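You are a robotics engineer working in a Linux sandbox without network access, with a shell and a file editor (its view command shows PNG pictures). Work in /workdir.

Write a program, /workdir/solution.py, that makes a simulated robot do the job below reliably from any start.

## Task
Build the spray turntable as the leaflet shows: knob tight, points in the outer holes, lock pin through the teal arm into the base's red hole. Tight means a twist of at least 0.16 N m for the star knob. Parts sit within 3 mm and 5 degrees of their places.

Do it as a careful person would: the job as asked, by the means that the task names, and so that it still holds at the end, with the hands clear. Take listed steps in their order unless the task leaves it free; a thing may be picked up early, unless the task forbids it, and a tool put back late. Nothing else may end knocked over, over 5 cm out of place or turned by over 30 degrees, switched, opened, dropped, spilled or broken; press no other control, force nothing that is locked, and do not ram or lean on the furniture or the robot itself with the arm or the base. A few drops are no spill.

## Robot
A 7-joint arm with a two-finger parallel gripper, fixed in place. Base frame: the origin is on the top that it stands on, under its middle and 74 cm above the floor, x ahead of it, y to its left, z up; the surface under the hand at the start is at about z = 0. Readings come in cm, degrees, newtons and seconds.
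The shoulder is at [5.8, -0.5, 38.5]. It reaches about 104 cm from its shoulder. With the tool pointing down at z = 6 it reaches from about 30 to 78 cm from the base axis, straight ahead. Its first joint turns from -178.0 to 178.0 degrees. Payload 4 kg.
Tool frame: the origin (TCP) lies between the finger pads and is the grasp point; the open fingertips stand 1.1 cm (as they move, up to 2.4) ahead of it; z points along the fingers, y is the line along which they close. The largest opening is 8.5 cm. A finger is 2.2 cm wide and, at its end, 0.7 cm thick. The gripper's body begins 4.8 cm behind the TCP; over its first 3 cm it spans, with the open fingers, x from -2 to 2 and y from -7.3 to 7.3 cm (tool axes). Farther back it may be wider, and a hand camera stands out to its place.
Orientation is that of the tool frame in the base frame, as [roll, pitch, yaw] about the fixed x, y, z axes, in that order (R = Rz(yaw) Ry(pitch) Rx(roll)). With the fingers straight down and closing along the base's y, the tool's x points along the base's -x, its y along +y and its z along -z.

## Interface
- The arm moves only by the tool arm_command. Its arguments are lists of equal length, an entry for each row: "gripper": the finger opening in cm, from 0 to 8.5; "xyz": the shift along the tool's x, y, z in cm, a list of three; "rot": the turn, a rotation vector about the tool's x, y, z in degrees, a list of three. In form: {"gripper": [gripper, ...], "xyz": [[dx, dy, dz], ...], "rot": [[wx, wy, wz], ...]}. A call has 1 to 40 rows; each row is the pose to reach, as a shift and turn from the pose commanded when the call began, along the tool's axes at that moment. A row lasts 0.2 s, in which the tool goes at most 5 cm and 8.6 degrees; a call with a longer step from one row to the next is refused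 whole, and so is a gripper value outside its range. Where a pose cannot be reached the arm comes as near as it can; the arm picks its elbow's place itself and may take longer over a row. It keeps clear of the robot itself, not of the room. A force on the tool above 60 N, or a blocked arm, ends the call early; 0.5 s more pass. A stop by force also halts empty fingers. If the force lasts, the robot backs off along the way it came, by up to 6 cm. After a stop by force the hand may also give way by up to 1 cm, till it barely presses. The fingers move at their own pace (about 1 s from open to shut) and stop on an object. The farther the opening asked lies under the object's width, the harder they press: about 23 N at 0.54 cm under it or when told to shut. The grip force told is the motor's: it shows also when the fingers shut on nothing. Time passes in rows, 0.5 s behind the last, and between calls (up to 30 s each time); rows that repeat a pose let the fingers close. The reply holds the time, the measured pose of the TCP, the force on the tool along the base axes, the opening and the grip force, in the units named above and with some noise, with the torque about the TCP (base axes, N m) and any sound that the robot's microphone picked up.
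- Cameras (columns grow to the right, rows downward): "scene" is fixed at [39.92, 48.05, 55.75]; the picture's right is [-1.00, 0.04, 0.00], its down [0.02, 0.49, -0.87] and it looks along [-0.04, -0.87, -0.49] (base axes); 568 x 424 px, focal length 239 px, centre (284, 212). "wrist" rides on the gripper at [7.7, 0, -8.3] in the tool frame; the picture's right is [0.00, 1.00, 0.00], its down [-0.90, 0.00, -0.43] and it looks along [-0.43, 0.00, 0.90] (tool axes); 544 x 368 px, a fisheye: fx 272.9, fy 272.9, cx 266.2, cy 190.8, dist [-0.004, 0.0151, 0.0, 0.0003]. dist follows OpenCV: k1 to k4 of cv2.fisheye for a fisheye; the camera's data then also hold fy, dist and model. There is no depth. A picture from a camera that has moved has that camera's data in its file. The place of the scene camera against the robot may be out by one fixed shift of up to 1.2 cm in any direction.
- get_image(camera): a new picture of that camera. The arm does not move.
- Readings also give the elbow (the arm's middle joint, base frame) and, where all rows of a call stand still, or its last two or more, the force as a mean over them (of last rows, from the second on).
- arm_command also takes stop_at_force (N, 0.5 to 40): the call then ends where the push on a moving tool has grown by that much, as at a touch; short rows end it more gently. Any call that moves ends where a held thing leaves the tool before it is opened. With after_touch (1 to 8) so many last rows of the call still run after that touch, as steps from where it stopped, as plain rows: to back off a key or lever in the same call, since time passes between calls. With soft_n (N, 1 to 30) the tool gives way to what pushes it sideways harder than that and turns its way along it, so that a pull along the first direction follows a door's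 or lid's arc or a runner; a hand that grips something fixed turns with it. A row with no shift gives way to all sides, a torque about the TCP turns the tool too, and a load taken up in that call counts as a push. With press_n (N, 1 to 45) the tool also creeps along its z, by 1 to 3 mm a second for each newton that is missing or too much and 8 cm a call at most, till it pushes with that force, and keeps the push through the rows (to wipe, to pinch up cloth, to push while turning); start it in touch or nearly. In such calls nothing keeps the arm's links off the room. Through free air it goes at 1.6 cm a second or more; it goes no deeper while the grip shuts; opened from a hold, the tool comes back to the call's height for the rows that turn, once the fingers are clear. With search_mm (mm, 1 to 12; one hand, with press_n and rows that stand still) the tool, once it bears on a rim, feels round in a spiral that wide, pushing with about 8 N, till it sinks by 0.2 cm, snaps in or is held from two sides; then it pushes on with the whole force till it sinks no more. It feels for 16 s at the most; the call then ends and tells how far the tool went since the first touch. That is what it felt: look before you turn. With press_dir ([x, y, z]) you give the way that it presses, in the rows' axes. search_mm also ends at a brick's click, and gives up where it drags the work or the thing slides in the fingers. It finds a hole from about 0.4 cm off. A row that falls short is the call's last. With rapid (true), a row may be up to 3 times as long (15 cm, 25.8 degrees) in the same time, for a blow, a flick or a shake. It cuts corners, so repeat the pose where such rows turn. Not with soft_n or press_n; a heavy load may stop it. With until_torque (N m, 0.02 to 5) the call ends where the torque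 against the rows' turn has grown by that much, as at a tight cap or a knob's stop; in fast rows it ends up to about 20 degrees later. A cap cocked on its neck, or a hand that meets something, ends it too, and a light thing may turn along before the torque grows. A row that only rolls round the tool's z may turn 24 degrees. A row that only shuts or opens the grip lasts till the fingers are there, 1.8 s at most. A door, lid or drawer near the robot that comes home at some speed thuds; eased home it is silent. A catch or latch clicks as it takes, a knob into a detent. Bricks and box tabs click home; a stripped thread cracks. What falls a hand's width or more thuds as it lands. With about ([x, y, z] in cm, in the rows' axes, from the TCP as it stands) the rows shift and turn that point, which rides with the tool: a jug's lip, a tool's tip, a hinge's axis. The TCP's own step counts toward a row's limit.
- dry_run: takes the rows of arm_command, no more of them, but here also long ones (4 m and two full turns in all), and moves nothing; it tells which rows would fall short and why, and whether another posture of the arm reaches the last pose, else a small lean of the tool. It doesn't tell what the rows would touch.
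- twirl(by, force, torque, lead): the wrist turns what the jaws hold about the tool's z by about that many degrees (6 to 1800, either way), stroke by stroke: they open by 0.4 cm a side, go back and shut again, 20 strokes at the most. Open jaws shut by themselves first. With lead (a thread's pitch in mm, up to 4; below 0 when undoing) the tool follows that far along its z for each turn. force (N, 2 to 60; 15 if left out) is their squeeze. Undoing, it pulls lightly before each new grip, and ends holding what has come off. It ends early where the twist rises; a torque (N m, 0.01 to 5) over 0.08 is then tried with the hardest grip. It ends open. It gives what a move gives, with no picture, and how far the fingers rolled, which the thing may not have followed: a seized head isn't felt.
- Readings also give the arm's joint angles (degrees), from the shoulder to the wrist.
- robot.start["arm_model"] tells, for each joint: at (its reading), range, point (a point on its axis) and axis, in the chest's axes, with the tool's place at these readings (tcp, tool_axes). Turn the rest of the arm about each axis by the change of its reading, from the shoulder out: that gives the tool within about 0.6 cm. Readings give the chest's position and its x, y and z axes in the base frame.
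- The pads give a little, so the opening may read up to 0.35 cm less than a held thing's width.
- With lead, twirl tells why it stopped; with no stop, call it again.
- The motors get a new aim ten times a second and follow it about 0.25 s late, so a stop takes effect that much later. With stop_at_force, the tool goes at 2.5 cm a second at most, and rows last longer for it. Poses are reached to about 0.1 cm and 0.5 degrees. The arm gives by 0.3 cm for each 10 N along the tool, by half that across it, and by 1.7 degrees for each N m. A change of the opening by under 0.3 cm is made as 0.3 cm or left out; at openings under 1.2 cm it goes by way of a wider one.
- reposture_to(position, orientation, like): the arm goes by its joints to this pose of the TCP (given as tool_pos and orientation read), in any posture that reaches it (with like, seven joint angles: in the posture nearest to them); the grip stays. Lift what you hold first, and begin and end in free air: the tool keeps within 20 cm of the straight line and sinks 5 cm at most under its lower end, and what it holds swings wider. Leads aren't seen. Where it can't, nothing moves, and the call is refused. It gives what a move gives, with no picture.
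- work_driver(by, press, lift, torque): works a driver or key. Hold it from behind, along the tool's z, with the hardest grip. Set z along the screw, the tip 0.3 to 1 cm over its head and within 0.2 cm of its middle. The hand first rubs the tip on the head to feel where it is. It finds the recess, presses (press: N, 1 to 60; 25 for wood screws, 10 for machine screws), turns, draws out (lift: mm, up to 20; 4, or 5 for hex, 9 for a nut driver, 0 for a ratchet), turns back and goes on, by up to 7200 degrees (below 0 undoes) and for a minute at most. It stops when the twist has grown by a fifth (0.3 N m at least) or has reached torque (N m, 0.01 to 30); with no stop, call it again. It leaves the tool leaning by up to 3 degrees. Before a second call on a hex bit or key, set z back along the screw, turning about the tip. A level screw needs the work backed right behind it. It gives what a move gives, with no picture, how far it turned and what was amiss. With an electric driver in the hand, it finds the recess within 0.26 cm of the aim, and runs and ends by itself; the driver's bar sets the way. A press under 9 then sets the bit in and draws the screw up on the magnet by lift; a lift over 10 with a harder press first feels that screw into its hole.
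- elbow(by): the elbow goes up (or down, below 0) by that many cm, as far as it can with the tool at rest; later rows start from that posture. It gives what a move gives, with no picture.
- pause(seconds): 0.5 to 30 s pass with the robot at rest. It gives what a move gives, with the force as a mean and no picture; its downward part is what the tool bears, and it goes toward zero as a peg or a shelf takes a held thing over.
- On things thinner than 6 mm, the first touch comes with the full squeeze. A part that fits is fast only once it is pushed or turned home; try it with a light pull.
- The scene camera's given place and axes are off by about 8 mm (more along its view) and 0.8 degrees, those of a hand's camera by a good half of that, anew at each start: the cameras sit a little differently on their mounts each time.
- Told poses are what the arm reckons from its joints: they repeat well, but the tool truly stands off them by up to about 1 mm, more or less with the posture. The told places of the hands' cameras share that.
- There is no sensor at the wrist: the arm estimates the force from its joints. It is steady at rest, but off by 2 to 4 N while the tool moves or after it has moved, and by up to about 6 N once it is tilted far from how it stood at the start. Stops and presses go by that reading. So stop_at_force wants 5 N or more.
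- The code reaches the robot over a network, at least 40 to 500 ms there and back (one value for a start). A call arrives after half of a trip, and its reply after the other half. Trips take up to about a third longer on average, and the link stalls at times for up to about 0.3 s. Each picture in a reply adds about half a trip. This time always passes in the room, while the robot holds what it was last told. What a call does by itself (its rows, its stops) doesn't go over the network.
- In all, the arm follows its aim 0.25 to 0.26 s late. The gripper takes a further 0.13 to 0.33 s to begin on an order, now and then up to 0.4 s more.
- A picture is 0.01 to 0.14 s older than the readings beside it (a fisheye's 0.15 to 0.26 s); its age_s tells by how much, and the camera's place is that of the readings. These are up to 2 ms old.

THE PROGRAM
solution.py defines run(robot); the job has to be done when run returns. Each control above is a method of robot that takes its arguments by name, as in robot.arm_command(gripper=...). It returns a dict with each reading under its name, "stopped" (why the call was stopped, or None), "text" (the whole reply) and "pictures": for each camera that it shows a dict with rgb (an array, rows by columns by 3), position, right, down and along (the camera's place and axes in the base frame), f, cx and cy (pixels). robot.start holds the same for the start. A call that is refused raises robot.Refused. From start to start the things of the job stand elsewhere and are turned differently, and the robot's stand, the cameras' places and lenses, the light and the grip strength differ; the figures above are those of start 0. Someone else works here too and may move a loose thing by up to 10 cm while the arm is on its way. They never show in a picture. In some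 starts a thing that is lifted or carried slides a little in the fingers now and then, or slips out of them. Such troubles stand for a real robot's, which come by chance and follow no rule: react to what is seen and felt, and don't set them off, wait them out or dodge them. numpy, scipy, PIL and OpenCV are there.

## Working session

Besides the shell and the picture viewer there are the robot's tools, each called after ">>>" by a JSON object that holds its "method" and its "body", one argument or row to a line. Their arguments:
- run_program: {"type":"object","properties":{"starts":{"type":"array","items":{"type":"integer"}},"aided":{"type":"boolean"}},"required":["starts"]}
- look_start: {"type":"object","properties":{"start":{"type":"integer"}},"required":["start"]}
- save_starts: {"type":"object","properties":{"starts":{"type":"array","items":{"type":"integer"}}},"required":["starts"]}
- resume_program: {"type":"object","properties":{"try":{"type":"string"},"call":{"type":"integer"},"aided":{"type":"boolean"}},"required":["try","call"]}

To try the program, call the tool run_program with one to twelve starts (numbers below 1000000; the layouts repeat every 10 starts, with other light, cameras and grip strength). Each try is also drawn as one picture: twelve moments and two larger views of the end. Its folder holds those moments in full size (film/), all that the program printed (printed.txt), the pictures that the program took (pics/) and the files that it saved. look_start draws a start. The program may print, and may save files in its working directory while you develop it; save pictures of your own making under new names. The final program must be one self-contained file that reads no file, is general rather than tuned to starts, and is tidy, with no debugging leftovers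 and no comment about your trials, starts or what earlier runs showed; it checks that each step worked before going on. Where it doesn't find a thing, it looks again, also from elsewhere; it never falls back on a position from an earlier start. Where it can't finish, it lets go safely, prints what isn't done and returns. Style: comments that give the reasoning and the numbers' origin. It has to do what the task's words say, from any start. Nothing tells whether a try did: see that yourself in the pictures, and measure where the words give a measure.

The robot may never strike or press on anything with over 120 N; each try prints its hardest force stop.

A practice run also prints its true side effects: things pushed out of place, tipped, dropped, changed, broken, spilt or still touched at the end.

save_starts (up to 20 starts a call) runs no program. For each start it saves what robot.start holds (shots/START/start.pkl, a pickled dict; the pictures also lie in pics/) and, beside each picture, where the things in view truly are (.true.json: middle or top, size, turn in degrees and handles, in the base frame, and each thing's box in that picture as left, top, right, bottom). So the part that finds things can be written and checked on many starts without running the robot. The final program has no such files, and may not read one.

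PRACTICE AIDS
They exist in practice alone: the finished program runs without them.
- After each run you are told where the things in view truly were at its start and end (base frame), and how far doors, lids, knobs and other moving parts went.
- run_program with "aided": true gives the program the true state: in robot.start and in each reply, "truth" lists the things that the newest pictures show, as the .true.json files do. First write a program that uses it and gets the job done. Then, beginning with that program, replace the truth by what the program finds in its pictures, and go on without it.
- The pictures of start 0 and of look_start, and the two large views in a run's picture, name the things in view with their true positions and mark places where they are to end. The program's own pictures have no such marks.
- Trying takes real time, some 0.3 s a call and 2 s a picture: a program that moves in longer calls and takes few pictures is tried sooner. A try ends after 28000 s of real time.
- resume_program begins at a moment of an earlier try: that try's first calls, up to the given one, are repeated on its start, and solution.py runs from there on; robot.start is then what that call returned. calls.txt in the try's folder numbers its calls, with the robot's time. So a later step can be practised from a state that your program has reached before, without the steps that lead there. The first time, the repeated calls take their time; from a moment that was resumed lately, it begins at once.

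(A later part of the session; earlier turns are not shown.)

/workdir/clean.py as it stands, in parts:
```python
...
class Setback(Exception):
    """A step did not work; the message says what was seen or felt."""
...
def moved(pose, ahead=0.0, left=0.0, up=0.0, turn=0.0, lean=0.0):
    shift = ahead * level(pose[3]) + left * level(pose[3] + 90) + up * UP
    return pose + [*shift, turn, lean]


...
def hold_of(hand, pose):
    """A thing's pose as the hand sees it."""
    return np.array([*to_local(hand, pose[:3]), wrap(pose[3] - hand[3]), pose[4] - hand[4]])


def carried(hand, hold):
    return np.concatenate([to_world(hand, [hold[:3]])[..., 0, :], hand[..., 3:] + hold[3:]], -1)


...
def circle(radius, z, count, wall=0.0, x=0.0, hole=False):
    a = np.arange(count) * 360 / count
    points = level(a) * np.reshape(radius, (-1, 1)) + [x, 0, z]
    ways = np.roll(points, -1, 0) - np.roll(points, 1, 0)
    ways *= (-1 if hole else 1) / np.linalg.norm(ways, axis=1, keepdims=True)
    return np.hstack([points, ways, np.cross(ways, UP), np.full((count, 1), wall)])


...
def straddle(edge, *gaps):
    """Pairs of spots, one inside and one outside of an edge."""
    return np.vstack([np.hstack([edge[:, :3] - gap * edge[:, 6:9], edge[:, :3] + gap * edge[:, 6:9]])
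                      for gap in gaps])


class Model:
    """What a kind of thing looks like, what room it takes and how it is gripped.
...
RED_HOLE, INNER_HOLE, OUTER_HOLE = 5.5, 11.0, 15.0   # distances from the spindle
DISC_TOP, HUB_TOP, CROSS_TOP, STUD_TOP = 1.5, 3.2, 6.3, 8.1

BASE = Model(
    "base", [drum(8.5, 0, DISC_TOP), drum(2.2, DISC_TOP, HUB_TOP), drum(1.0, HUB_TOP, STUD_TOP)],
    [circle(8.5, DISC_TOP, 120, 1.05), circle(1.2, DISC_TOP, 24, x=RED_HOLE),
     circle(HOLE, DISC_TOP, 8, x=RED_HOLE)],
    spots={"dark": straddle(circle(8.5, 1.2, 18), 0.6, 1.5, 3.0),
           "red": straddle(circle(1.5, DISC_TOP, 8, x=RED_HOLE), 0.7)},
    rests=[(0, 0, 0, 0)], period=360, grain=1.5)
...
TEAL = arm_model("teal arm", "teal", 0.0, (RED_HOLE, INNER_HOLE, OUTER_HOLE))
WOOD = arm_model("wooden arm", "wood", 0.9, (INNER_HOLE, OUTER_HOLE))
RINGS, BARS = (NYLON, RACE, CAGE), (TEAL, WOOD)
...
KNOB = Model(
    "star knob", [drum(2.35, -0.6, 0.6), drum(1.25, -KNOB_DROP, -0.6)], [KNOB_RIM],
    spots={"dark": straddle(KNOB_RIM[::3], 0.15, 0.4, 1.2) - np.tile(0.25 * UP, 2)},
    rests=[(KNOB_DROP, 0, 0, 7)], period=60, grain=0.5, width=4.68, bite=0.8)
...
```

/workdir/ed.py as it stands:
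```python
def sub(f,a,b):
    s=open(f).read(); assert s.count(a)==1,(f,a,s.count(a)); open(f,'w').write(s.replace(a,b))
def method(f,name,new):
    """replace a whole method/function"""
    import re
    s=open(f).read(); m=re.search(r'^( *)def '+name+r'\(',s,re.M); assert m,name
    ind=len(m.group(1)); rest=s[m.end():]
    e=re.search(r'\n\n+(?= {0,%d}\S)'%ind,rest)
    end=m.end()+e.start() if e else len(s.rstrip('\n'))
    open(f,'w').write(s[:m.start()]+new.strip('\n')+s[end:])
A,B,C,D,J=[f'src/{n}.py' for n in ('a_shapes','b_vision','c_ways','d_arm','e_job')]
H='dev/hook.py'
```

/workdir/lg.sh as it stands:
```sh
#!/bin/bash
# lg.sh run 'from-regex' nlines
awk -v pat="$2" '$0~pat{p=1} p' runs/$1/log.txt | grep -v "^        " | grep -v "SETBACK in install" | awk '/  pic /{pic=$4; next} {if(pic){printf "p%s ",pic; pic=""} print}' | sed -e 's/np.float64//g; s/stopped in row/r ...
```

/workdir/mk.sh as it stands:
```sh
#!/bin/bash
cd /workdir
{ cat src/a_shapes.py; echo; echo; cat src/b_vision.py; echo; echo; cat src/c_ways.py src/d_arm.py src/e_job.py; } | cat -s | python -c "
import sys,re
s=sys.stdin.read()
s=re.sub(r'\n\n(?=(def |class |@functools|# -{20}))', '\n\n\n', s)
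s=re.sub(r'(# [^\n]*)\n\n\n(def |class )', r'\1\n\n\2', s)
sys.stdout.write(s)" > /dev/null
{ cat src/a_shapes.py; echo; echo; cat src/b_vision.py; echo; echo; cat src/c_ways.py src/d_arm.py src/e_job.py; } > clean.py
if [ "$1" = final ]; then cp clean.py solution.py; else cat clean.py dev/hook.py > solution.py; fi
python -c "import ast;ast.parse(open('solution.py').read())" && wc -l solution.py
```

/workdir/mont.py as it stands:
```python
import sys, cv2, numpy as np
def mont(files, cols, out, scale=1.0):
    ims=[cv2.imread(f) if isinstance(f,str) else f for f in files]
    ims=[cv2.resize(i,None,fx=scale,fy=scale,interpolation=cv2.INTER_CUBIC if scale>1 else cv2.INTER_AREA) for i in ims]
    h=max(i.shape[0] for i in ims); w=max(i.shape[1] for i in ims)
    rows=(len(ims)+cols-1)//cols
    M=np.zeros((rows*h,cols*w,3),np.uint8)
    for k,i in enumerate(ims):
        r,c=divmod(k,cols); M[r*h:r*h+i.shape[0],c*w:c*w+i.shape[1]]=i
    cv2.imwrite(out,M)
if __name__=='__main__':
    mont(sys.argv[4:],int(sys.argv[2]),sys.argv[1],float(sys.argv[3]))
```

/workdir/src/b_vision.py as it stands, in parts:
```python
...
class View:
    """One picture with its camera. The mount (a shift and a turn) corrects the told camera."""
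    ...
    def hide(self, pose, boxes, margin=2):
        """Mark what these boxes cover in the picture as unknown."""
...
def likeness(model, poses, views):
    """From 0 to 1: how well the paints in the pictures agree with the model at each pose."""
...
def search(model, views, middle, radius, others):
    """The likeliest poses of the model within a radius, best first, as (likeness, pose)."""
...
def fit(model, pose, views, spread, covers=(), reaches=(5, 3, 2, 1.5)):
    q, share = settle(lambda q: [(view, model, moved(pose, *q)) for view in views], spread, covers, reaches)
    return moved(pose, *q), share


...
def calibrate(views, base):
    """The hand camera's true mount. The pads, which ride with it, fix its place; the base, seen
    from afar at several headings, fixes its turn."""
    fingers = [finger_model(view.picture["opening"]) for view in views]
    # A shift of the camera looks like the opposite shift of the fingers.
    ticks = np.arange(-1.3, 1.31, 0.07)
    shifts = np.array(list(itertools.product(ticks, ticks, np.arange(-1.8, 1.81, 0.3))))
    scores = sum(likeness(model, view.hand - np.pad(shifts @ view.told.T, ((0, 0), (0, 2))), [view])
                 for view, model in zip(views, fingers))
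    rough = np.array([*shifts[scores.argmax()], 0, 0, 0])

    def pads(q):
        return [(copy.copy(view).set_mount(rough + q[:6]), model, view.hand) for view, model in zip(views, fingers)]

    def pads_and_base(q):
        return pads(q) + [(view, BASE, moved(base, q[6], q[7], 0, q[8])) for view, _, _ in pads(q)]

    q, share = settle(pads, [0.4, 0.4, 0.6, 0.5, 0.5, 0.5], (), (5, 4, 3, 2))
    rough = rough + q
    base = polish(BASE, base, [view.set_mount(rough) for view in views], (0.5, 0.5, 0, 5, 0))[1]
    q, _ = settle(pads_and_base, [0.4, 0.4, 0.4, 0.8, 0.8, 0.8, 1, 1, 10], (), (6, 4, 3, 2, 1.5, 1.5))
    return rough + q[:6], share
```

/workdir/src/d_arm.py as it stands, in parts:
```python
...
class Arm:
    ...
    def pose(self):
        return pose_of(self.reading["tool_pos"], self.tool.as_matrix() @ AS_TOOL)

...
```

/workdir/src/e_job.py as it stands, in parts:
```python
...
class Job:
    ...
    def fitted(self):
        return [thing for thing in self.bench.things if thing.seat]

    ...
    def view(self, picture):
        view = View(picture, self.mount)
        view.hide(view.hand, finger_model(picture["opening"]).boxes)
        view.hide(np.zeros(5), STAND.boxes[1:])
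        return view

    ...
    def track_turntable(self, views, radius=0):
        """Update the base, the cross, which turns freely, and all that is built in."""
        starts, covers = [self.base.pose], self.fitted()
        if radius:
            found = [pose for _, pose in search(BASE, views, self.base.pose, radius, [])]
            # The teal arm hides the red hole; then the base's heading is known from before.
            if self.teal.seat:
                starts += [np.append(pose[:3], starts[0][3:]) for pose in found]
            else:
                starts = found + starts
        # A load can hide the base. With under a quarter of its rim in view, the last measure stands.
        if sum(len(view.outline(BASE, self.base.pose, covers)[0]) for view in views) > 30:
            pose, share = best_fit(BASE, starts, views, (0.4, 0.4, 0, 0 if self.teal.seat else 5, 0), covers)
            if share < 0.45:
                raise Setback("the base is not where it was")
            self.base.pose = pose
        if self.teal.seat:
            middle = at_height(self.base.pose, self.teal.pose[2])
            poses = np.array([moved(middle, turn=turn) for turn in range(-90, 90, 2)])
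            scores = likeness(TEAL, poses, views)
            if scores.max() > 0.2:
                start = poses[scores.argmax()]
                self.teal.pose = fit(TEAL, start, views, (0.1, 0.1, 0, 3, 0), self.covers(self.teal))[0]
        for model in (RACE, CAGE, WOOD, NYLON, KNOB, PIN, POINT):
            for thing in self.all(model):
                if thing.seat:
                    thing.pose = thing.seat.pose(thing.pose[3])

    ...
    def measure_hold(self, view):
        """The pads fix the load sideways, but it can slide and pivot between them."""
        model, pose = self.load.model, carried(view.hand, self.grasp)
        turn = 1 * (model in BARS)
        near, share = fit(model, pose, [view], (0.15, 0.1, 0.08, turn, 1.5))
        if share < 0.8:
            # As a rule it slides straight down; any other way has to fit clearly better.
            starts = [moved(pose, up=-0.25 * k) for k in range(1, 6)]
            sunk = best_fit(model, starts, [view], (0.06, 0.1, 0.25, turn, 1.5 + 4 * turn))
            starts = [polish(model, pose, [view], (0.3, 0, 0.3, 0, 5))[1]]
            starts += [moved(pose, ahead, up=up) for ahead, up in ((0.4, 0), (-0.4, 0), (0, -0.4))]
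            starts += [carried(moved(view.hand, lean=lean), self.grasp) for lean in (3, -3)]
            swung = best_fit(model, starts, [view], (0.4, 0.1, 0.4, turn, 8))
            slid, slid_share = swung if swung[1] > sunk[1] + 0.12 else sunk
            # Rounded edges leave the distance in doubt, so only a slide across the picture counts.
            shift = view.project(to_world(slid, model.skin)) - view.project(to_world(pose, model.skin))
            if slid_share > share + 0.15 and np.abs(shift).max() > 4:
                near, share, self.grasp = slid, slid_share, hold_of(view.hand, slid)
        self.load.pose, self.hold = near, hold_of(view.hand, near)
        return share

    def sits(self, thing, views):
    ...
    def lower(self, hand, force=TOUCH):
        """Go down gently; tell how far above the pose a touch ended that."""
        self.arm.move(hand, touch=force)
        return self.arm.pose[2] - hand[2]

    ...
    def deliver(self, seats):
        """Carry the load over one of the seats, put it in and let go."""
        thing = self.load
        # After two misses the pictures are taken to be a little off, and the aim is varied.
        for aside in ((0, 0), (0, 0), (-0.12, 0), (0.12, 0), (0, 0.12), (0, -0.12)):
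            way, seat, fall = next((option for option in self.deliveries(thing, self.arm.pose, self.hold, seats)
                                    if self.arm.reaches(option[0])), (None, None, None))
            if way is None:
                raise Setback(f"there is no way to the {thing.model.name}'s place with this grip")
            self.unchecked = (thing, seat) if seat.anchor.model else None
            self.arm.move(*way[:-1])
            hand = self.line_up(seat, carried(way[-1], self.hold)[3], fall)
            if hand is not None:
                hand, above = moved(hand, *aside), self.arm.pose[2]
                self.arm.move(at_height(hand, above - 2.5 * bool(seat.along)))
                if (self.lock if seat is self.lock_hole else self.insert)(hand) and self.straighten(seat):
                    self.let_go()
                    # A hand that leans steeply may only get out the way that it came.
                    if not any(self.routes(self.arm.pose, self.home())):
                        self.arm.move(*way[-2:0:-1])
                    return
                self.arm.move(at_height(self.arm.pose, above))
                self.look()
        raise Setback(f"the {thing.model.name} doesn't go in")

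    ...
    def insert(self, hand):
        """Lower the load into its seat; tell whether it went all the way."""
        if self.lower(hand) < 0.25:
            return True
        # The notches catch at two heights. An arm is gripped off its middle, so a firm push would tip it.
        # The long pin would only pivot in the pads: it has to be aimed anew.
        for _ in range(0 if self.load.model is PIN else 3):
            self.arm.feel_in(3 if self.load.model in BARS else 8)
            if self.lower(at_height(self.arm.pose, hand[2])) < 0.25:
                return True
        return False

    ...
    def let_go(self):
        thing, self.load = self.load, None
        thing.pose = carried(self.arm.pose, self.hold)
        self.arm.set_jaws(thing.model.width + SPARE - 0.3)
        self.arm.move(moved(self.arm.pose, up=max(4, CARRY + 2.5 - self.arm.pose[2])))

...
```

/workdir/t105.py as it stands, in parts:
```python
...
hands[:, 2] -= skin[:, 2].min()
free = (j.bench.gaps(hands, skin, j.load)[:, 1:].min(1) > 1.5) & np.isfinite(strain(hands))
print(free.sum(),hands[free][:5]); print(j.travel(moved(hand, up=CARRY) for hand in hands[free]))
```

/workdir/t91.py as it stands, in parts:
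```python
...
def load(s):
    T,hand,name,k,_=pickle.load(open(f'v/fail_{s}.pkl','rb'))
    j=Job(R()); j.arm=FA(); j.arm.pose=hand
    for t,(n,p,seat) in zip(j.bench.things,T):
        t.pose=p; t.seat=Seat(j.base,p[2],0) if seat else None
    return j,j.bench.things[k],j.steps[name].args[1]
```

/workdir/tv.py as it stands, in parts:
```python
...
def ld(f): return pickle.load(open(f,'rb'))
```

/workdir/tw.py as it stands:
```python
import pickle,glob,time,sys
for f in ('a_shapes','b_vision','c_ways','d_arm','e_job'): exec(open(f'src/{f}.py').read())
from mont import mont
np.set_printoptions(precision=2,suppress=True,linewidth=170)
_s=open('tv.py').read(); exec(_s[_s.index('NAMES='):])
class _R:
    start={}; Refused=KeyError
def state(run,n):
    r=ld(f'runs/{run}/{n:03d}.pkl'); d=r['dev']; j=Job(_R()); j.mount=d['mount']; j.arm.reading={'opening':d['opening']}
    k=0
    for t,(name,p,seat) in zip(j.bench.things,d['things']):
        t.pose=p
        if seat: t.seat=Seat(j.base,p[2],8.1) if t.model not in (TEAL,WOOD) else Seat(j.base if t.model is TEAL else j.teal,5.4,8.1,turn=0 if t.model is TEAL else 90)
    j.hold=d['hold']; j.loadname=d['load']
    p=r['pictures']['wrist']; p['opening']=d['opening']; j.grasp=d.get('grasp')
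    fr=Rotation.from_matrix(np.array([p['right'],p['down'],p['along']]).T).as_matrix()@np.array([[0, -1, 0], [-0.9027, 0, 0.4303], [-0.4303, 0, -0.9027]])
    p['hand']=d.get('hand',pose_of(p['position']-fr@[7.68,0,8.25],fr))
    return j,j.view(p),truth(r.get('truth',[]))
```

```bash
cd /workdir && cat > e13.py <<'E'
from ed import *
# 1. knob may turn in the grip
sub(J,'''        turn = 1 * (model in BARS)
        near, share = fit(model, pose, [view], (0.15, 0.1, 0.08, turn, 1.5))
''','''        # The knob's lobes can roll on the pads too, and a long arm droops.
        turn, droop = {KNOB: (8, 1.5), TEAL: (1, 5.5), WOOD: (1, 5.5)}.get(model, (0, 1.5))
        near, share = fit(model, pose, [view], (0.15, 0.1, 0.08, turn, 1.5))
''')
sub(J,"(0.06, 0.1, 0.25, turn, 1.5 + 4 * turn))","(0.06, 0.1, 0.25, turn, droop))")
sub(J,'''        self.load.pose, self.hold = near, hold_of(view.hand, near)
        return share
''','''        self.load.pose, self.hold = near, hold_of(view.hand, near) * [1, 1, 1, model in BARS, 1]
        return share
''')
# 5
sub(J,"[:, 1:].min(1) > 1.5) & np.isfinite","[:, 1:].min(1) > 1.3) & np.isfinite")
E
python e13.py; ./lg.sh 038_start309 'plan star knob' 40 200 | grep -v -e " dry " -e " elbow {"; for r in 038_start300 038_start304 038_start306 038_start307 038_start308 036_start230 036_start237; do grep -A12 'pick.*o4.6' runs/$r/log.txt | grep -e insert -e "stop_at" | cut -c1-200; done
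```

```text
 251 c176 plan star knob hand [37.71 18.45 5.95 78.5 0. ] hold [ 0. 0. -1.35 0. 0. ] n6 
p43 257 c179 spot star knob 0.04 [37.73 18.48 4.6 78.7 0. ] 
p44 258 c181 spot star knob 0.03 [37.71 18.5 4.6 78.8 0. ] 
 262 c183 arm_c {'stop_at_force': 10} [37.73, 18.52, 5.99] F [0.1, -0.6, 1.1] o 6.0 [ 28 46 -4 122 15 12 33] 
 264 c184 pick [-0.03 0. -1.41 0. 0.2 ] o4.67 
p45 270 c188 measure_hold s0.49 [-0.05 -0.02 -1.43 0. 1.13] [ 44.22 -17.99 11.71 -30.15 1.11] 
 270 c188 track [ 44.33 -17.95 -0. 53.64 -0. ] 
p46 272 c190 measure_hold s0.67 [-0.28 -0.04 -1.93 0. -5.53] [ 44.09 -17.81 10.54 -30.12 -6.59] 
 272 c190 track [ 44.34 -17.97 -0. 53.64 -0. ] 
p47 274 c193 measure_hold s0.58 [-0.27 -0.06 -1.92 0. -5.95] [ 44.38 -17.96 11.73 -30.21 -0.95] 
 274 c193 track [ 44.31 -17.96 -0. 53.64 -0. ] 
p48 276 c195 measure_hold s0.58 [-0.25 -0.01 -1.9 0. -5.99] [ 44.34 -17.97 11.03 -29.76 0.07] 
 276 c195 track [ 44.34 -17.96 -0. 53.64 -0. ] 
 279 c197 arm_c {'stop_at_force': 7} [44.48, -18.0, 11.8] F [-1.8, -0.3, 2.4] o 4.67 [-18 39 10 117 -18 19 12] 
 279 c197 insert True [ 0.09 -0.03 0.09 -360.19 0.11] hand [ 44.39 -17.97 11.71 330. 5.99] 
 279 c197 straighten 
p49 282 c200 track [ 44.3 -17.98 -0. 53.64 -0. ] 
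 282 c200 sits star knob False share 0.00 [ 0.02 -0.16 0.1 -18.89 -0. ] 
p50 287 c204 track [ 44.3 -17.98 -0. 53.64 -0. ] 
 287 c204 sits star knob False share 0.26 [ 0.1 0.17 0.1 23.91 0. ] 
p51 295 c209 track [ 44.33 -17.96 -0. 53.64 -0. ] 
 295 c209 sits star knob False share 0.24 [ 0.17 -0.07 -0.22 19.31 0. ] 
p52 299 c213 track [ 44.32 -17.97 -0. 53.64 -0. ] 
 299 c213 sits star knob False share 0.24 [ 0.02 -0.25 -0.13 -12.83 -0. ] 
 299 c213 confirm star knob False [ 44.32 -17.97 9.8 -30.19 0. ] 
p55 319 c229 take_stock mount [ 0.56 0.03 0.3 -0.08 0.59 -0.43]
p65 391 c274 SETBACK in seek no loose star knob is to be seen
p68 413 c290 take_stock mount [ 0.56 0.03 0.3 -0.08 0.59 -0.43]
p78 484 c334 SETBACK in seek no loose star knob is to be seen
p81 505 c350 take_stock mount [ 0.56 0.03 0.3 -0.08 0.59 -0.43]
 233 c165    arm_c {'stop_at_force': 7} [51.77, -11.73, 11.18] F [1.4, 2.2, 0.6] o 4.69 [-20  46  -9 101  12  35 -11] 
 233 c165 insert True [   0.02   -0.02    0.01 -360.1     0.14] hand [ 51.75 -11.71  11.17 345.    -0.44] 
 228 c159    arm_c {'stop_at_force': 7} [44.09, 14.99, 11.23] F [1.2, 0.4, -0.8] o 4.67 [ 17  39  -6 118  15  18 -20] ["stopped in row 6: the force on the tool changed by as much as was asked; the com
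 228 c159 insert True [-0.02  0.01 -0.04  0.31  0.37] hand [44.11 14.98 11.27 15.    4.33] 
 240 c163    arm_c {'stop_at_force': 7} [50.96, -6.97, 11.1] F [-1.7, 0.2, -0.2] o 4.68 [ -3  44   9 105 -12  32   4] ["stopped in row 6: the force on the tool changed by as much as was asked; the com
 240 c163 insert True [  -0.09    0.03   -0.06 -360.     -0.06] hand [ 51.05  -7.    11.16 345.    -0.04] 
 302 c179    arm_c {'stop_at_force': 7} [47.02, -2.59, 11.07] F [-0.8, 0.0, 1.7] o 4.68 [ -6  41  -2 113   4  26   0] ["stopped in row 6: the force on the tool changed by as much as was asked; the com
 302 c179 insert True [-0.04 -0.04 -0.04 -0.4   0.11] hand [47.06 -2.55 11.11 -0.   -0.51] 
 292 c176    arm_c {'stop_at_force': 7} [44.64, -2.35, 11.31] F [2.1, -2.0, -1.5] o 4.69 [  2  39   8 118 -11  24  14] 
 292 c176 insert True [ 0.01 -0.07  0.04 -0.1  -0.04] hand [44.63 -2.28 11.27 -0.   -0.46] 
 179 c97    arm_c {'stop_at_force': 7} [49.04, 15.24, 3.64] F [0.1, 1.3, -1.5] o 4.69 [ 13  54 -10 103  19  25 -17] 
 179 c97 insert True [   0.06    0.02    0.   -360.02   -0.31] hand [ 48.98  15.22   3.64 379.52  -0.49] 
 481 c263    arm_c {'stop_at_force': 7} [51.89, -11.64, 11.18] F [0.9, -1.2, -1.6] o 4.69 [-15  45  -1 100   2  35  -2] 
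 481 c263 insert True [   0.05   -0.07   -0.04 -359.9    -0.08] hand [ 51.84 -11.57  11.22 345.    -0.32] 
 172 c97    arm_c {'stop_at_force': 7} [54.01, 19.24, 3.66] F [-0.1, -1.4, 0.0] o 4.67 [ 27  57   9  92 -15  32  12] 
 172 c97 insert True [   0.     -0.01   -0.01 -359.86    0.04] hand [ 54.01  19.25   3.67 381.86   0.26] 
 482 c279    arm_c {'stop_at_force': 7} [46.95, -2.61, 11.19] F [-0.5, 2.1, -1.0] o 4.67 [  2  41   9 113 -14  27  17] 
 482 c279 insert True [-0.01  0.01 -0.03  0.2  -0.19] hand [46.96 -2.62 11.22 -0.   -0.31] 
```

```bash
cd /workdir && cat > t108.py <<'E'
exec(open('tw.py').read()); import os
MARK=Model("m",[],spots={"red":BASE.spots["red"]})
for d in sorted(glob.glob('runs/038_start*'))+['runs/033_start202','runs/036_start231']:
    run=os.path.basename(d); out=[]
    for n in range(4,45):
        try: j,v,tr=state(run,n)
        except Exception as e: break
        if j.teal.seat: break
        if j.loadname:
            M=next(t.model for t in j.bench.things if t.model.name==j.loadname); v.hide(carried(v.hand,j.hold),M.boxes)
        if j.loadname or n<5: out.append('%d%s:%.2f'%(n,(j.loadname or '-')[0],likeness(MARK,j.base.pose[None],[v])[0]))
    vs=[]
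    for n in (1,2,3):
        r=ld(f'runs/{run}/{n:03d}.pkl'); p=r['pictures']['wrist']; p['opening']=r['dev']['opening']; p['hand']=r['dev'].get('hand')
        if p['hand'] is None: continue
        vs.append(j.view(p))
    j0=state(run,4)[0]
    print(run,'survey',likeness(MARK,j0.base.pose[None],vs) if vs else '',' '.join(out))
E
OMP_NUM_THREADS=1 timeout 550 python t108.py 2>&1 | cut -c1-300 | head -90
```

```text
038_start300 survey  4-:1.00 6b:1.00 7b:1.00 11r:1.00 12r:1.00 16b:1.00 17b:1.00 21t:0.00 22t:0.00 23t:0.00
038_start301 survey  4-:1.00 6b:1.00 7b:1.00 11r:1.00 12r:1.00 16b:1.00 17b:0.91 21t:0.00 22t:0.00 23t:0.00
038_start302 survey  4-:1.00 9b:1.00 10b:1.00 14r:1.00 15r:1.00 19b:1.00 20b:1.00 24t:0.00 25t:0.00 26t:0.00
038_start303 survey  4-:1.00 6b:0.00 7b:0.00 11r:0.00 12r:0.00 16b:0.45 17b:0.45 21t:0.00 22t:0.00 23t:0.00 24t:0.00 25t:0.00 26t:0.00 27t:0.00
038_start304 survey  4-:0.00 6b:0.00 7b:0.00 11r:0.00 12r:0.00 16b:0.23 17b:0.00 21t:0.00 22t:0.00 23t:0.00
038_start305 survey  4-:0.00 6b:1.00 7b:1.00 11r:1.00 12r:1.00 16b:0.00 17b:0.00 26t:0.00 27t:0.00 28t:0.00
038_start306 survey  4-:0.00 6b:1.00 7b:1.00 11r:1.00 12r:1.00 16b:1.00 17b:1.00 21t:0.00 22t:0.00 23t:0.00
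038_start307 survey  4-:1.00 6b:1.00 7b:1.00 11r:1.00 12r:1.00 16b:1.00 17b:1.00 18b:1.00 19b:1.00 23t:0.00 24t:0.00 25t:0.00
038_start308 survey  4-:1.00 6b:1.00 7b:1.00 11r:1.00 12r:1.00 16b:1.00 17b:1.00 21t:0.00 22t:0.00 23t:0.00
038_start309 survey  4-:1.00 11b:1.00 12b:1.00 16r:1.00 17r:1.00 21b:1.00 22b:1.00 26t:0.00 27t:0.00 28t:0.00
033_start202 survey  4-:0.98 9b:1.00 10b:1.00 14r:1.00 15r:1.00 19b:1.00 20b:1.00 24t:0.00 25t:0.00 26t:0.00
036_start231 survey  4-:1.00 6b:1.00 7b:1.00 11r:1.00 12r:1.00 16b:0.91 17b:0.91 21s:1.00 22s:0.00 25l:1.00 26l:1.00 29n:0.00 30n:0.00 33p:0.68 34p:0.00 37t:0.00 38t:0.00 39t:0.00
```

```bash
cd /workdir && cat > e14.py <<'E'
from ed import *
sub(J,'''        if self.lower(hand) < 0.25:
            return True
        # The notches''','''        # The knob would topple if it were let go above the thread, so it goes on down till it touches.
        past = 0.7 * (self.load.model is KNOB)
        if self.lower(moved(hand, up=-past)) < 0.25 + past:
            return True
        # The notches''')
sub(J,'''        starts, covers = [self.base.pose], self.fitted()
        if radius:
            found = [pose for _, pose in search(BASE, views, self.base.pose, radius, [])]
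            # The teal arm hides the red hole; then the base's heading is known from before.
            if self.teal.seat:
                starts += [np.append(pose[:3], starts[0][3:]) for pose in found]
            else:
                starts = found + starts
''','''        def marked(pose):
            return not self.teal.seat and any(likeness(RED_MARK, pose[None], [view])[0] > 0.7 for view in views)

        # While the red hole is hidden, the base keeps the heading that is known from before.
        found = [pose for _, pose in search(BASE, views, self.base.pose, radius, [])] if radius else []
        starts = [*filter(marked, found), self.base.pose] + [np.append(pose[:3], self.base.pose[3:]) for pose in found]
        covers = self.fitted()
''')
sub(J,"(0.4, 0.4, 0, 0 if self.teal.seat else 5, 0), covers)","(0.4, 0.4, 0, 5 * marked(starts[0]), 0), covers)")
sub(A,'''BASE = Model(
    "base",''','''RED_MARK = Model("red mark", [], spots={"red": straddle(circle(1.5, DISC_TOP, 8, x=RED_HOLE), 0.7)})

BASE = Model(
    "base",''')
sub(A,'''    spots={"dark": straddle(circle(8.5, 1.2, 18), 0.6, 1.5, 3.0),
           "red": straddle(circle(1.5, DISC_TOP, 8, x=RED_HOLE), 0.7)},''','''    spots={"dark": straddle(circle(8.5, 1.2, 18), 0.6, 1.5, 3.0), **RED_MARK.spots},''')
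sub(J,'''            if way is None:
                raise Setback(f"there is no way to the {thing.model.name}'s place''','''            if way is None:
                # What is not lifted yet stays where it lies: pulled straight up, it might lever on another part.
                if np.linalg.norm(carried(self.arm.pose, self.hold)[:3] - self.source.anchor.pose[:3]) < 0.5:
                    self.let_go()
                raise Setback(f"there is no way to the {thing.model.name}'s place''')
E
python e14.py; grep -H -E "measure_hold s0\.[0-2]" runs/0{21,29,3}*/log.txt | cut -c1-170 | awk -F: '{c[$1]++; if(c[$1]<=4) print}'
```

```text
runs/038_start301/log.txt: 620 c407 measure_hold s0.12 [  6.71   0.13  -3.04   0.21 -11.21] [39.94 34.89 32.86 46.   -1.17] 
runs/038_start301/log.txt: 625 c411 measure_hold s0.15 [  6.77  -0.02  -3.09  -0.07 -10.02] [ 33.14  36.61  32.84 105.49  -0.2 ] 
runs/038_start301/log.txt: 632 c415 measure_hold s0.18 [ 6.58  0.05 -3.02 -0.06 -9.36] [ 41.74  28.19  32.84 -14.1    0.81] 
runs/038_start301/log.txt: 647 c427 measure_hold s0.00 [ 6.73  0.08 -3.03  1.08 -9.51] [32.99 40.81 32.91 22.18  0.63] 
```

```bash
cd /workdir && ./mk.sh && awk 'length>120' src/*.py
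```

```text
1884 solution.py
```

>>> {"method": "run_program", "body": {
  "starts": [301,309,303],
  "aided": true
}}

```text
start 301: the program ran to its end; ended at 801 s after 476 calls; force stops 0; side effects: none; picture: runs/041_start301/film.png
truly, at the start (base frame, cm): turntable base middle [35.0, 30.0, 4.1], turned 147.0 degrees; bearing race middle [66.2, 47.7, 1.8], turned -169.0 degrees; roller cage middle [67.6, 40.6, 1.9], turned -169.0 degrees; bearing race middle [58.4, 46.2, 1.8], turned -169.0 degrees; lower cross arm middle [67.6, 27.1, 0.9], turned 171.0 degrees; upper cross arm middle [5.0, 26.5, 0.9], turned -180.0 degrees; nylon washer middle [59.7, 39.1, 1.8], turned -169.0 degrees; lock pin middle [-1.8, 34.8, 4.4], turned 173.0 degrees; painting point middle [17.6, 42.9, 2.8], turned 73.0 degrees; painting point middle [9.2, 33.6, 3.7], turned 173.0 degrees; painting point middle [4.4, 40.1, 3.7], turned 173.0 degrees; painting point middle [3.7, 34.2, 3.7], turned 173.0 degrees; star knob middle [-1.1, 40.8, 3.8], turned 173.0 degrees; leaflet middle [41.4, 2.3, 13.3], turned 172.0 degrees; bearing board middle [63.0, 43.4, 0.8], turned -169.0 degrees
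truly, at the end (base frame, cm): turntable base middle [35.0, 30.0, 4.1], turned 147.0 degrees; lower cross arm middle [35.1, 30.0, 5.4], turned 148.0 degrees; upper cross arm middle [35.0, 30.0, 5.4], turned -122.0 degrees; lock pin middle [30.4, 33.0, 4.5], turned 177.0 degrees; painting point middle [47.8, 22.0, 7.5], turned -2.0 degrees; painting point middle [43.0, 42.7, 7.5], turned 100.0 degrees; painting point middle [27.0, 17.3, 7.5], turned 127.0 degrees; painting point middle [22.4, 38.0, 7.5], turned 144.0 degrees; star knob middle [35.0, 30.0, 8.2], turned 77.0 degrees; leaflet middle [41.4, 2.3, 13.3], turned 172.0 degrees
The turntable is built.
real 1622

start 309: the program ran to its end; ended at 723 s after 382 calls; force stops 0; side effects: none; picture: runs/041_start309/film.png
truly, at the start (base frame, cm): turntable base middle [44.3, -18.0, 4.1], turned 53.0 degrees; bearing race middle [74.4, -22.2, 1.8], turned 171.0 degrees; roller cage middle [73.3, -29.3, 1.9], turned 171.0 degrees; bearing race middle [66.5, -21.0, 1.8], turned 171.0 degrees; lower cross arm middle [56.8, -46.5, 0.9], turned 127.0 degrees; upper cross arm middle [23.0, 1.2, 0.9], turned 140.0 degrees; nylon washer middle [65.4, -28.1, 1.8], turned 171.0 degrees; lock pin middle [32.0, 16.6, 4.4], turned 109.0 degrees; painting point middle [41.3, 8.1, 3.7], turned 109.0 degrees; painting point middle [35.6, 6.2, 3.7], turned 109.0 degrees; painting point middle [39.5, 13.3, 3.7], turned 109.0 degrees; painting point middle [33.8, 11.4, 3.7], turned 109.0 degrees; star knob middle [37.7, 18.5, 3.8], turned 109.0 degrees; leaflet middle [21.9, -37.6, 13.3], turned 136.0 degrees; bearing board middle [69.9, -25.1, 0.8], turned 171.0 degrees
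truly, at the end (base frame, cm): turntable base middle [44.3, -18.0, 4.1], turned 53.0 degrees; lower cross arm middle [44.3, -18.0, 5.4], turned -126.0 degrees; upper cross arm middle [44.3, -18.0, 5.4], turned -36.0 degrees; nylon washer middle [44.3, -17.9, 6.5], turned -140.0 degrees; lock pin middle [47.5, -13.6, 4.5], turned 94.0 degrees; painting point middle [56.4, -26.8, 7.5], turned 93.0 degrees; painting point middle [35.3, -30.0, 7.5], turned 79.0 degrees; painting point middle [32.2, -9.1, 7.5], turned 79.0 degrees; painting point middle [53.1, -5.9, 7.5], turned 94.0 degrees; star knob middle [44.3, -18.0, 8.2], turned 2.0 degrees; leaflet middle [21.9, -37.6, 13.3], turned 136.0 degrees; bearing board middle [69.9, -25.1, 0.8], turned 171.0 degrees
wooden arm: stopped in row 11: the held thing left the tool; the commanded pose is now the measured one
  the wooden arm has left the fingers
The turntable is built.
real 1360

start 303: the program ran to its end; ended at 716 s after 369 calls; force stops 0; side effects: none; picture: runs/041_start303/film.png
truly, at the start (base frame, cm): turntable base middle [45.5, -12.0, 4.1], turned -147.0 degrees; bearing race middle [80.0, -33.8, 1.8], turned 142.0 degrees; roller cage middle [75.5, -39.4, 1.9], turned 142.0 degrees; bearing race middle [73.7, -28.8, 1.8], turned 142.0 degrees; lower cross arm middle [59.6, -39.7, 0.9], turned 139.0 degrees; upper cross arm middle [22.0, 5.1, 0.9], turned 117.0 degrees; nylon washer middle [69.2, -34.5, 1.8], turned 142.0 degrees; lock pin middle [34.1, 26.2, 4.4], turned 112.0 degrees; painting point middle [43.8, 18.2, 3.7], turned 112.0 degrees; painting point middle [38.2, 16.0, 3.7], turned 112.0 degrees; painting point middle [41.7, 23.3, 3.7], turned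 112.0 degrees; painting point middle [36.2, 21.1, 3.7], turned 112.0 degrees; star knob middle [39.7, 28.4, 3.8], turned 112.0 degrees; point block middle [39.0, 22.2, 1.2], turned 112.0 degrees
truly, at the end (base frame, cm): turntable base middle [45.5, -12.0, 4.1], turned -147.0 degrees; lower cross arm middle [45.5, -12.1, 5.4], turned -147.0 degrees; upper cross arm middle [45.6, -12.1, 5.4], turned 123.0 degrees; nylon washer middle [45.5, -12.0, 6.5], turned 85.0 degrees; lock pin middle [40.9, -15.1, 4.5], turned 67.0 degrees; painting point middle [53.8, -24.6, 7.5], turned 23.0 degrees; painting point middle [37.3, 0.4, 7.5], turned 48.0 degrees; painting point middle [33.0, -20.2, 7.5], turned 52.0 degrees; painting point middle [58.1, -3.9, 7.5], turned 82.0 degrees; star knob middle [45.5, -12.0, 8.2], turned 16.0 degrees; leaflet middle [28.2, -32.3, 13.3], turned 140.0 degrees
The turntable is built.
real 1411
```

```bash
cd /workdir; for r in 041_start301 041_start303 041_start309; do grep -A12 'pick.*o4.[67]' runs/$r/log.txt | grep -e insert -e "stop_at" -e measure_hold -e sits| cut -c1-160; grep -e SETBACK -e "mount" runs/$r/log.txt | cut -c1-160;  grep -e "twirl" runs/$r/log.txt | tail -2 | cut -c1-400; done
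```

```text
 314 c270 measure_hold s1.00 [-0.04 -0.04 -1.45 -0.    1.07] [35.04 29.99 11.6  44.52  0.87] err[ 0.04 -0.   -0.  ] tilt0 
 316 c272 measure_hold s0.96 [-0.04 -0.01 -1.47 -0.    1.06] [35.06 29.97 10.97 44.5  -0.14] err[ 0.06  0.07 -0.03] tilt1 
 320 c274    arm_c {'stop_at_force': 7} [35.12, 30.11, 11.2] F [-1.3, 1.4, 0.5] o 4.67 [ 52  42  10 111 -14  30  13] ["stopped in row 7: the force on the tool c
 320 c274 insert True [-0.01  0.03 -0.07  0.4  -0.14] hand [35.13 30.08 11.27 45.   -1.06] 
 323 c277 sits star knob True share 0.86 [-0.05 -0.   -0.08 -0.47  0.  ] 
  26 c13 take_stock mount [ 0.02 -0.37 -1.52 -0.79  0.75 -0.45]
 782 c466 take_stock mount [ 0.02 -0.37 -1.52 -0.79  0.75 -0.45]
 589 c340    twirl {'by': 120} [35.1, 30.0, 10.18] F [-0.9, 1.4, -0.6] o 6.85 [ 53  43  11 113 -17  26 -44] ['fingers rolled: 120.0', 'strokes: 2']
 608 c343    twirl {'by': 120} [35.1, 30.0, 10.31] F [-1.3, 2.9, -3.1] o 6.92 [ 34  44 -17 112  26  28  31] ['fingers rolled: 1.0', 'strokes: 2', 'stopped: the twist at the wrist rose to the torque asked for']
 224 c158 measure_hold s1.00 [-0.06  0.02 -1.36 -0.    0.49] [ 45.39 -12.02  11.71 -15.33   0.39] err[-0.    0.08 -0.09] tilt0 
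 226 c160 measure_hold s1.00 [-0.04  0.01 -1.34 -0.    0.31] [ 45.57 -12.05  10.97 -15.84  -0.19] err[ 0.07  0.05 -0.03] tilt1 
 229 c162    arm_c {'stop_at_force': 7} [45.58, -12.06, 11.09] F [0.3, 2.1, 1.1] o 4.68 [-10  41  11 113 -16  27  17] ["stopped in row 6: the force on the tool 
 229 c162 insert True [  -0.02   -0.02   -0.05 -360.      0.21] hand [ 45.6  -12.04  11.14 345.    -0.31] 
 232 c165 sits star knob True share 0.97 [-0.    0.02 -0.07 -0.15  0.  ] 
  22 c12 take_stock mount [-0.25 -0.09 -1.45 -0.22 -0.25  0.11]
 694 c355 take_stock mount [-0.25 -0.09 -1.45 -0.22 -0.25  0.11]
 484 c223    twirl {'by': 120} [45.55, -12.03, 10.26] F [1.6, -0.1, -0.1] o 6.96 [ -5  43  17 114 -26  27 -36] ['fingers rolled: 120.0', 'strokes: 2']
 503 c226    twirl {'by': 120} [45.47, -12.06, 10.37] F [1.1, -0.4, 0.8] o 6.92 [-25  42 -11 113  17  26  39] ['fingers rolled: 1.0', 'strokes: 2', 'stopped: the twist at the wrist rose to the torque asked for']
 285 c194 measure_hold s1.00 [ 0.01  0.02 -1.45  0.    0.12] [ 44.32 -17.87  11.71 -29.85   0.02] err[0.02 0.03 0.01] tilt0 
 286 c196 measure_hold s1.00 [ 0.05  0.01 -1.45  0.    0.07] [ 44.35 -17.94  10.95 -29.83  -0.03] err[ 0.05  0.06 -0.05] tilt0 
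 290 c198    arm_c {'stop_at_force': 7} [44.27, -17.95, 11.2] F [-0.5, -0.2, 1.7] o 4.67 [-20  41   7 111 -10  28   4] ["stopped in row 8: the force on the tool
 290 c198 insert True [  -0.02    0.01   -0.05 -360.     -0.03] hand [ 44.29 -17.96  11.25 330.    -0.07] 
 292 c201 sits star knob True share 1.00 [-0.02  0.03 -0.05  0.02  0.  ] 
  23 c12 take_stock mount [ 0.56  0.03  0.28 -0.09  0.61 -0.53]
 192 c133 take_stock mount [ 0.56  0.03  0.28 -0.09  0.61 -0.53]
 722 c382 take_stock mount [ 0.56  0.03  0.28 -0.09  0.61 -0.53]
 533 c256    twirl {'by': 120} [44.33, -18.0, 10.22] F [-0.2, -0.3, 0.2] o 6.85 [-13  44  19 112 -27  29 -35] ['fingers rolled: 120.0', 'strokes: 2']
 556 c259    twirl {'by': 120} [44.29, -17.96, 10.32] F [-1.3, -0.8, 1.0] o 6.88 [-23  42   4 112  -6  26   5] ['fingers rolled: 87.0', 'strokes: 3', 'stopped: the twist at the wrist rose to the torque asked for']
```

View /workdir/runs/041_start301/film.png

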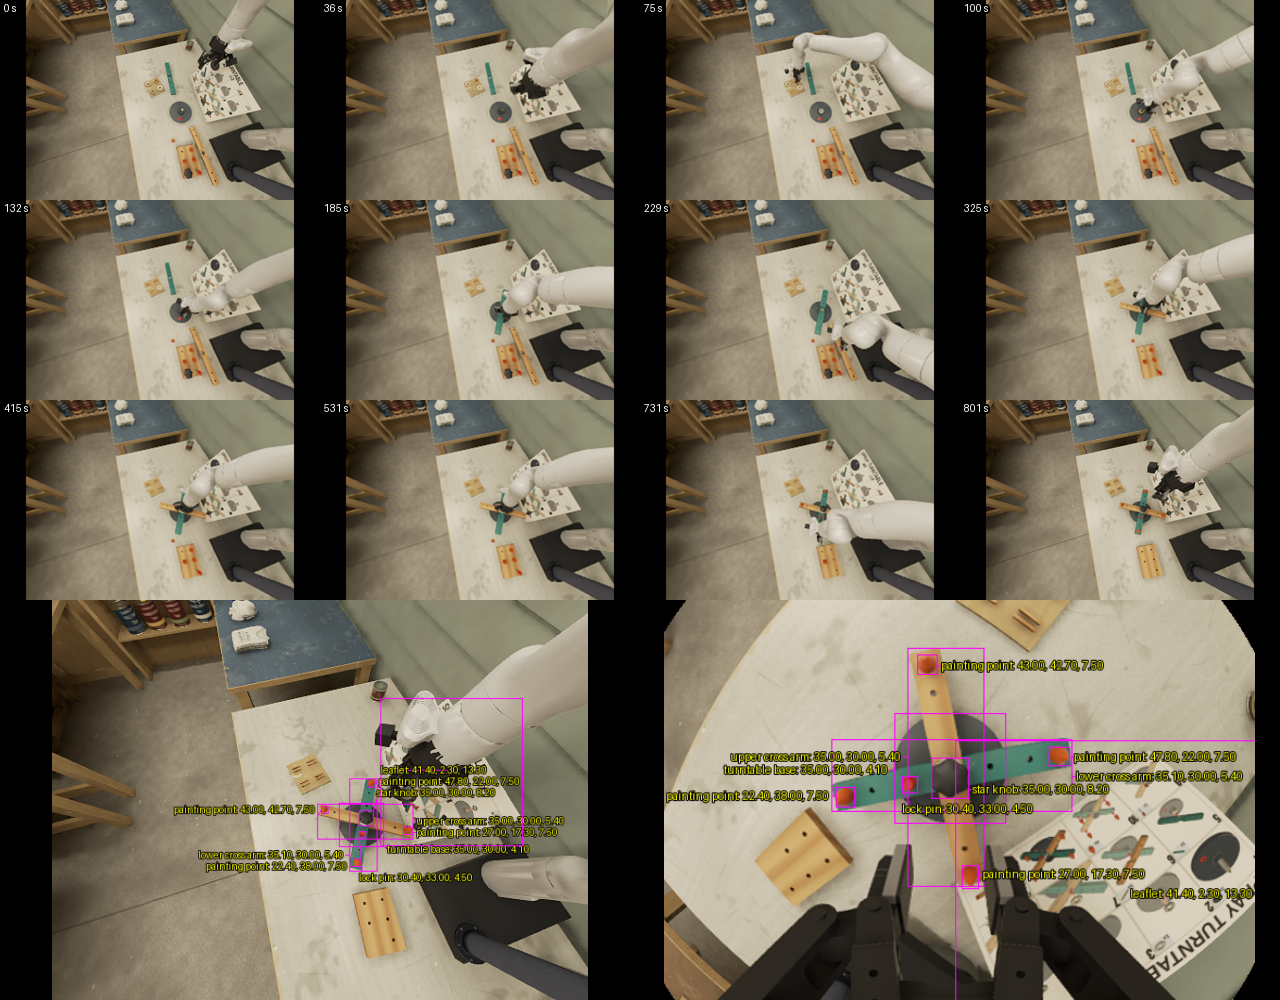

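```bash
cd /workdir && for f in runs/0{14,15,18,19,20,21,29,31,33,36,38,41}_*/log.txt; do grep -m1 -o "mount \[.*\]" $f; done | tr -d '[]' | sed 's/mount//' | python -c "
import sys,numpy as np
a=np.loadtxt(sys.stdin); np.set_printoptions(precision=2,suppress=True,linewidth=200); print(len(a),a.std(0),a.min(0),a.max(0)); print(np.sort(a[:,2])); print(np.sort(np.abs(a[:,:2]).max(1))[-10:])"
```

```text
91 [0.3  0.27 0.64 0.26 0.29 0.28] [-0.72 -0.62 -1.52 -0.79 -0.56 -0.94] [0.56 0.54 1.3  0.72 0.75 0.45]
[-1.52 -1.45 -1.22 -1.2  -1.19 -1.17 -0.92 -0.79 -0.78 -0.77 -0.7  -0.68 -0.67 -0.65 -0.63 -0.61 -0.59 -0.55 -0.55 -0.51 -0.48 -0.46 -0.45 -0.42 -0.41 -0.41 -0.38 -0.3  -0.23 -0.19 -0.19 -0.17 -0.16
 -0.16 -0.15 -0.15 -0.14 -0.12 -0.09 -0.08 -0.07 -0.07 -0.07 -0.06 -0.06 -0.06 -0.05  0.01  0.03  0.06  0.09  0.12  0.13  0.14  0.14  0.24  0.24  0.27  0.28  0.29  0.29  0.29  0.3   0.3   0.3   0.34
  0.39  0.42  0.47  0.5   0.54  0.56  0.58  0.58  0.58  0.6   0.68  0.69  0.69  0.77  0.83  0.83  0.9   0.9   1.08  1.11  1.16  1.18  1.19  1.23  1.3 ]
[0.53 0.54 0.55 0.56 0.56 0.56 0.62 0.62 0.67 0.72]
```

```bash
cd /workdir && python - <<'E'
from ed import *
sub(B,'''    # A shift of the camera looks like the opposite shift of the fingers.
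''','''    # A shift of the camera looks like the opposite shift of the fingers. Four times the usual error
    # is searched: that is 0.3 cm across the view and 0.6 cm along it.
''')
sub(B,"np.arange(-1.8, 1.81, 0.3)","np.arange(-2.4, 2.41, 0.3)")
E
cat > t109.py <<'E'
exec(open('tw.py').read()); import os
for d in sorted(glob.glob('runs/041_start*'))+sorted(glob.glob('runs/038_start*'))+sorted(glob.glob('runs/033_start*'))+sorted(glob.glob('runs/021_start*')):
    run=os.path.basename(d)
    try: j=state(run,4)[0]
    except Exception: continue
    vs=[]
    for n in (1,2,3):
        p=state(run,n)[1].picture; vs.append(View(p))
    m,s=calibrate(vs,j.base.pose); print(run,m,m-j.mount,'%.2f'%s)
E
OMP_NUM_THREADS=1 timeout 550 python t109.py 2>&1 | cut -c1-300 | head -90
```

```text
041_start301 [ 0.02 -0.37 -1.52 -0.79  0.74 -0.45] [ 0.  0. -0. -0. -0.  0.] 0.87
041_start303 [-0.25 -0.09 -1.44 -0.22 -0.25  0.11] [-0. -0.  0. -0.  0. -0.] 0.85
041_start309 [ 0.56  0.03  0.28 -0.09  0.61 -0.54] [-0.    0.    0.    0.    0.   -0.01] 0.95
038_start300 [-0.01  0.41  0.14 -0.48  0.22  0.17] [ 0.  0. -0.  0. -0.  0.] 1.00
038_start301 [ 0.06 -0.32 -1.21 -0.66  0.7  -0.41] [ 0.  0.  0. -0. -0. -0.] 0.95
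038_start302 [ 0.05 -0.48 -0.08 -0.11  0.13 -0.14] [-0.   -0.    0.   -0.    0.    0.01] 0.98
038_start303 [-0.21 -0.03 -1.2  -0.11 -0.3  -0.02] [ 0. -0.  0. -0. -0.  0.] 0.99
038_start304 [ 0.56  0.11  0.39 -0.25  0.08 -0.39] [ 0.    0.   -0.    0.   -0.01  0.01] 0.98
038_start305 [-0.49 -0.17 -0.3   0.11  0.75  0.04] [-0.  0. -0.  0. -0. -0.] 0.99
038_start306 [-0.24  0.27 -0.06 -0.04  0.46  0.06] [-0.    0.    0.   -0.    0.   -0.01] 0.98
038_start307 [ 0.2   0.05 -0.7   0.72  0.06 -0.43] [ 0.  0. -0.  0.  0.  0.] 0.97
038_start308 [ 0.13 -0.1   1.19 -0.01 -0.08 -0.03] [ 0. -0.  0. -0. -0.  0.] 0.97
038_start309 [ 0.56  0.03  0.3  -0.08  0.59 -0.43] [-0. -0.  0. -0.  0. -0.] 0.98
033_start202 [-0.16  0.2  -0.16 -0.28 -0.02 -0.24] [-0.    0.   -0.    0.    0.   -0.01] 0.98
033_start212 [-0.36 -0.21  0.06 -0.47  0.17  0.06] [-0.  0.  0. -0.  0. -0.] 0.96
033_start213 [-0.39 -0.1  -0.23 -0.35  0.18 -0.42] [-0.  0. -0.  0.  0. -0.] 0.99
033_start214 [-0.1  -0.19  0.89  0.23 -0.05 -0.28] [-0. -0. -0.  0.  0. -0.] 0.99
033_start215 [-0.22 -0.31  0.58 -0.09  0.15  0.37] [-0. -0. -0. -0.  0. -0.] 1.00
033_start216 [ 0.25  0.14  0.3   0.08  0.09 -0.45] [-0.  0.  0.  0.  0. -0.] 0.95
033_start218 [-0.27 -0.35  0.5   0.56  0.52 -0.67] [ 0.  0. -0.  0. -0.  0.] 0.98
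033_start219 [-0.4  -0.29  0.34 -0.35  0.12 -0.06] [-0.    0.    0.   -0.    0.   -0.01] 0.96
033_start220 [ 0.01  0.08 -0.59 -0.08  0.5   0.13] [ 0.  0.  0.  0. -0.  0.] 0.99
033_start221 [ 0.4   0.33  0.56  0.04 -0.41 -0.13] [ 0.  0.  0. -0. -0. -0.] 0.95
033_start222 [ 0.06  0.48 -0.65  0.06  0.17  0.12] [-0.  0.  0.  0.  0.  0.] 0.98
033_start227 [ 0.06 -0.2   0.42 -0.23 -0.08  0.09] [ 0. -0.  0. -0.  0. -0.] 0.99
021_start60 [ 0.04 -0.21 -0.51 -0.08 -0.23  0.08] [-0. -0. -0. -0.  0.  0.] 0.98
021_start61 [-0.21  0.41  0.77 -0.06 -0.26  0.03] [-0.  0. -0.  0.  0.  0.] 0.97
021_start62 [-0.07  0.1   1.16 -0.4  -0.25  0.01] [-0.    0.    0.    0.    0.   -0.01] 0.99
021_start63 [-0.26  0.24  0.69 -0.17  0.2  -0.14] [-0.  0.  0.  0.  0. -0.] 0.99
021_start64 [ 0.24  0.22 -1.17 -0.38  0.15 -0.15] [-0.  0. -0.  0.  0. -0.] 0.99
021_start65 [ 0.06  0.02  0.47 -0.01  0.11 -0.13] [ 0. -0. -0. -0.  0.  0.] 1.00
021_start66 [-0.62  0.09  0.12 -0.38  0.35 -0.01] [ 0.   -0.   -0.   -0.   -0.    0.01] 0.95
021_start67 [-0.04 -0.    0.01 -0.1   0.15 -0.11] [ 0. -0. -0.  0. -0.  0.] 0.98
021_start68 [-0.72 -0.02  0.83  0.17  0.1   0.07] [-0.  0. -0.  0. -0. -0.] 0.99
021_start69 [-0.04  0.06  0.04 -0.24  0.28  0.03] [-0.  0.  0. -0.  0.  0.] 0.98
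```

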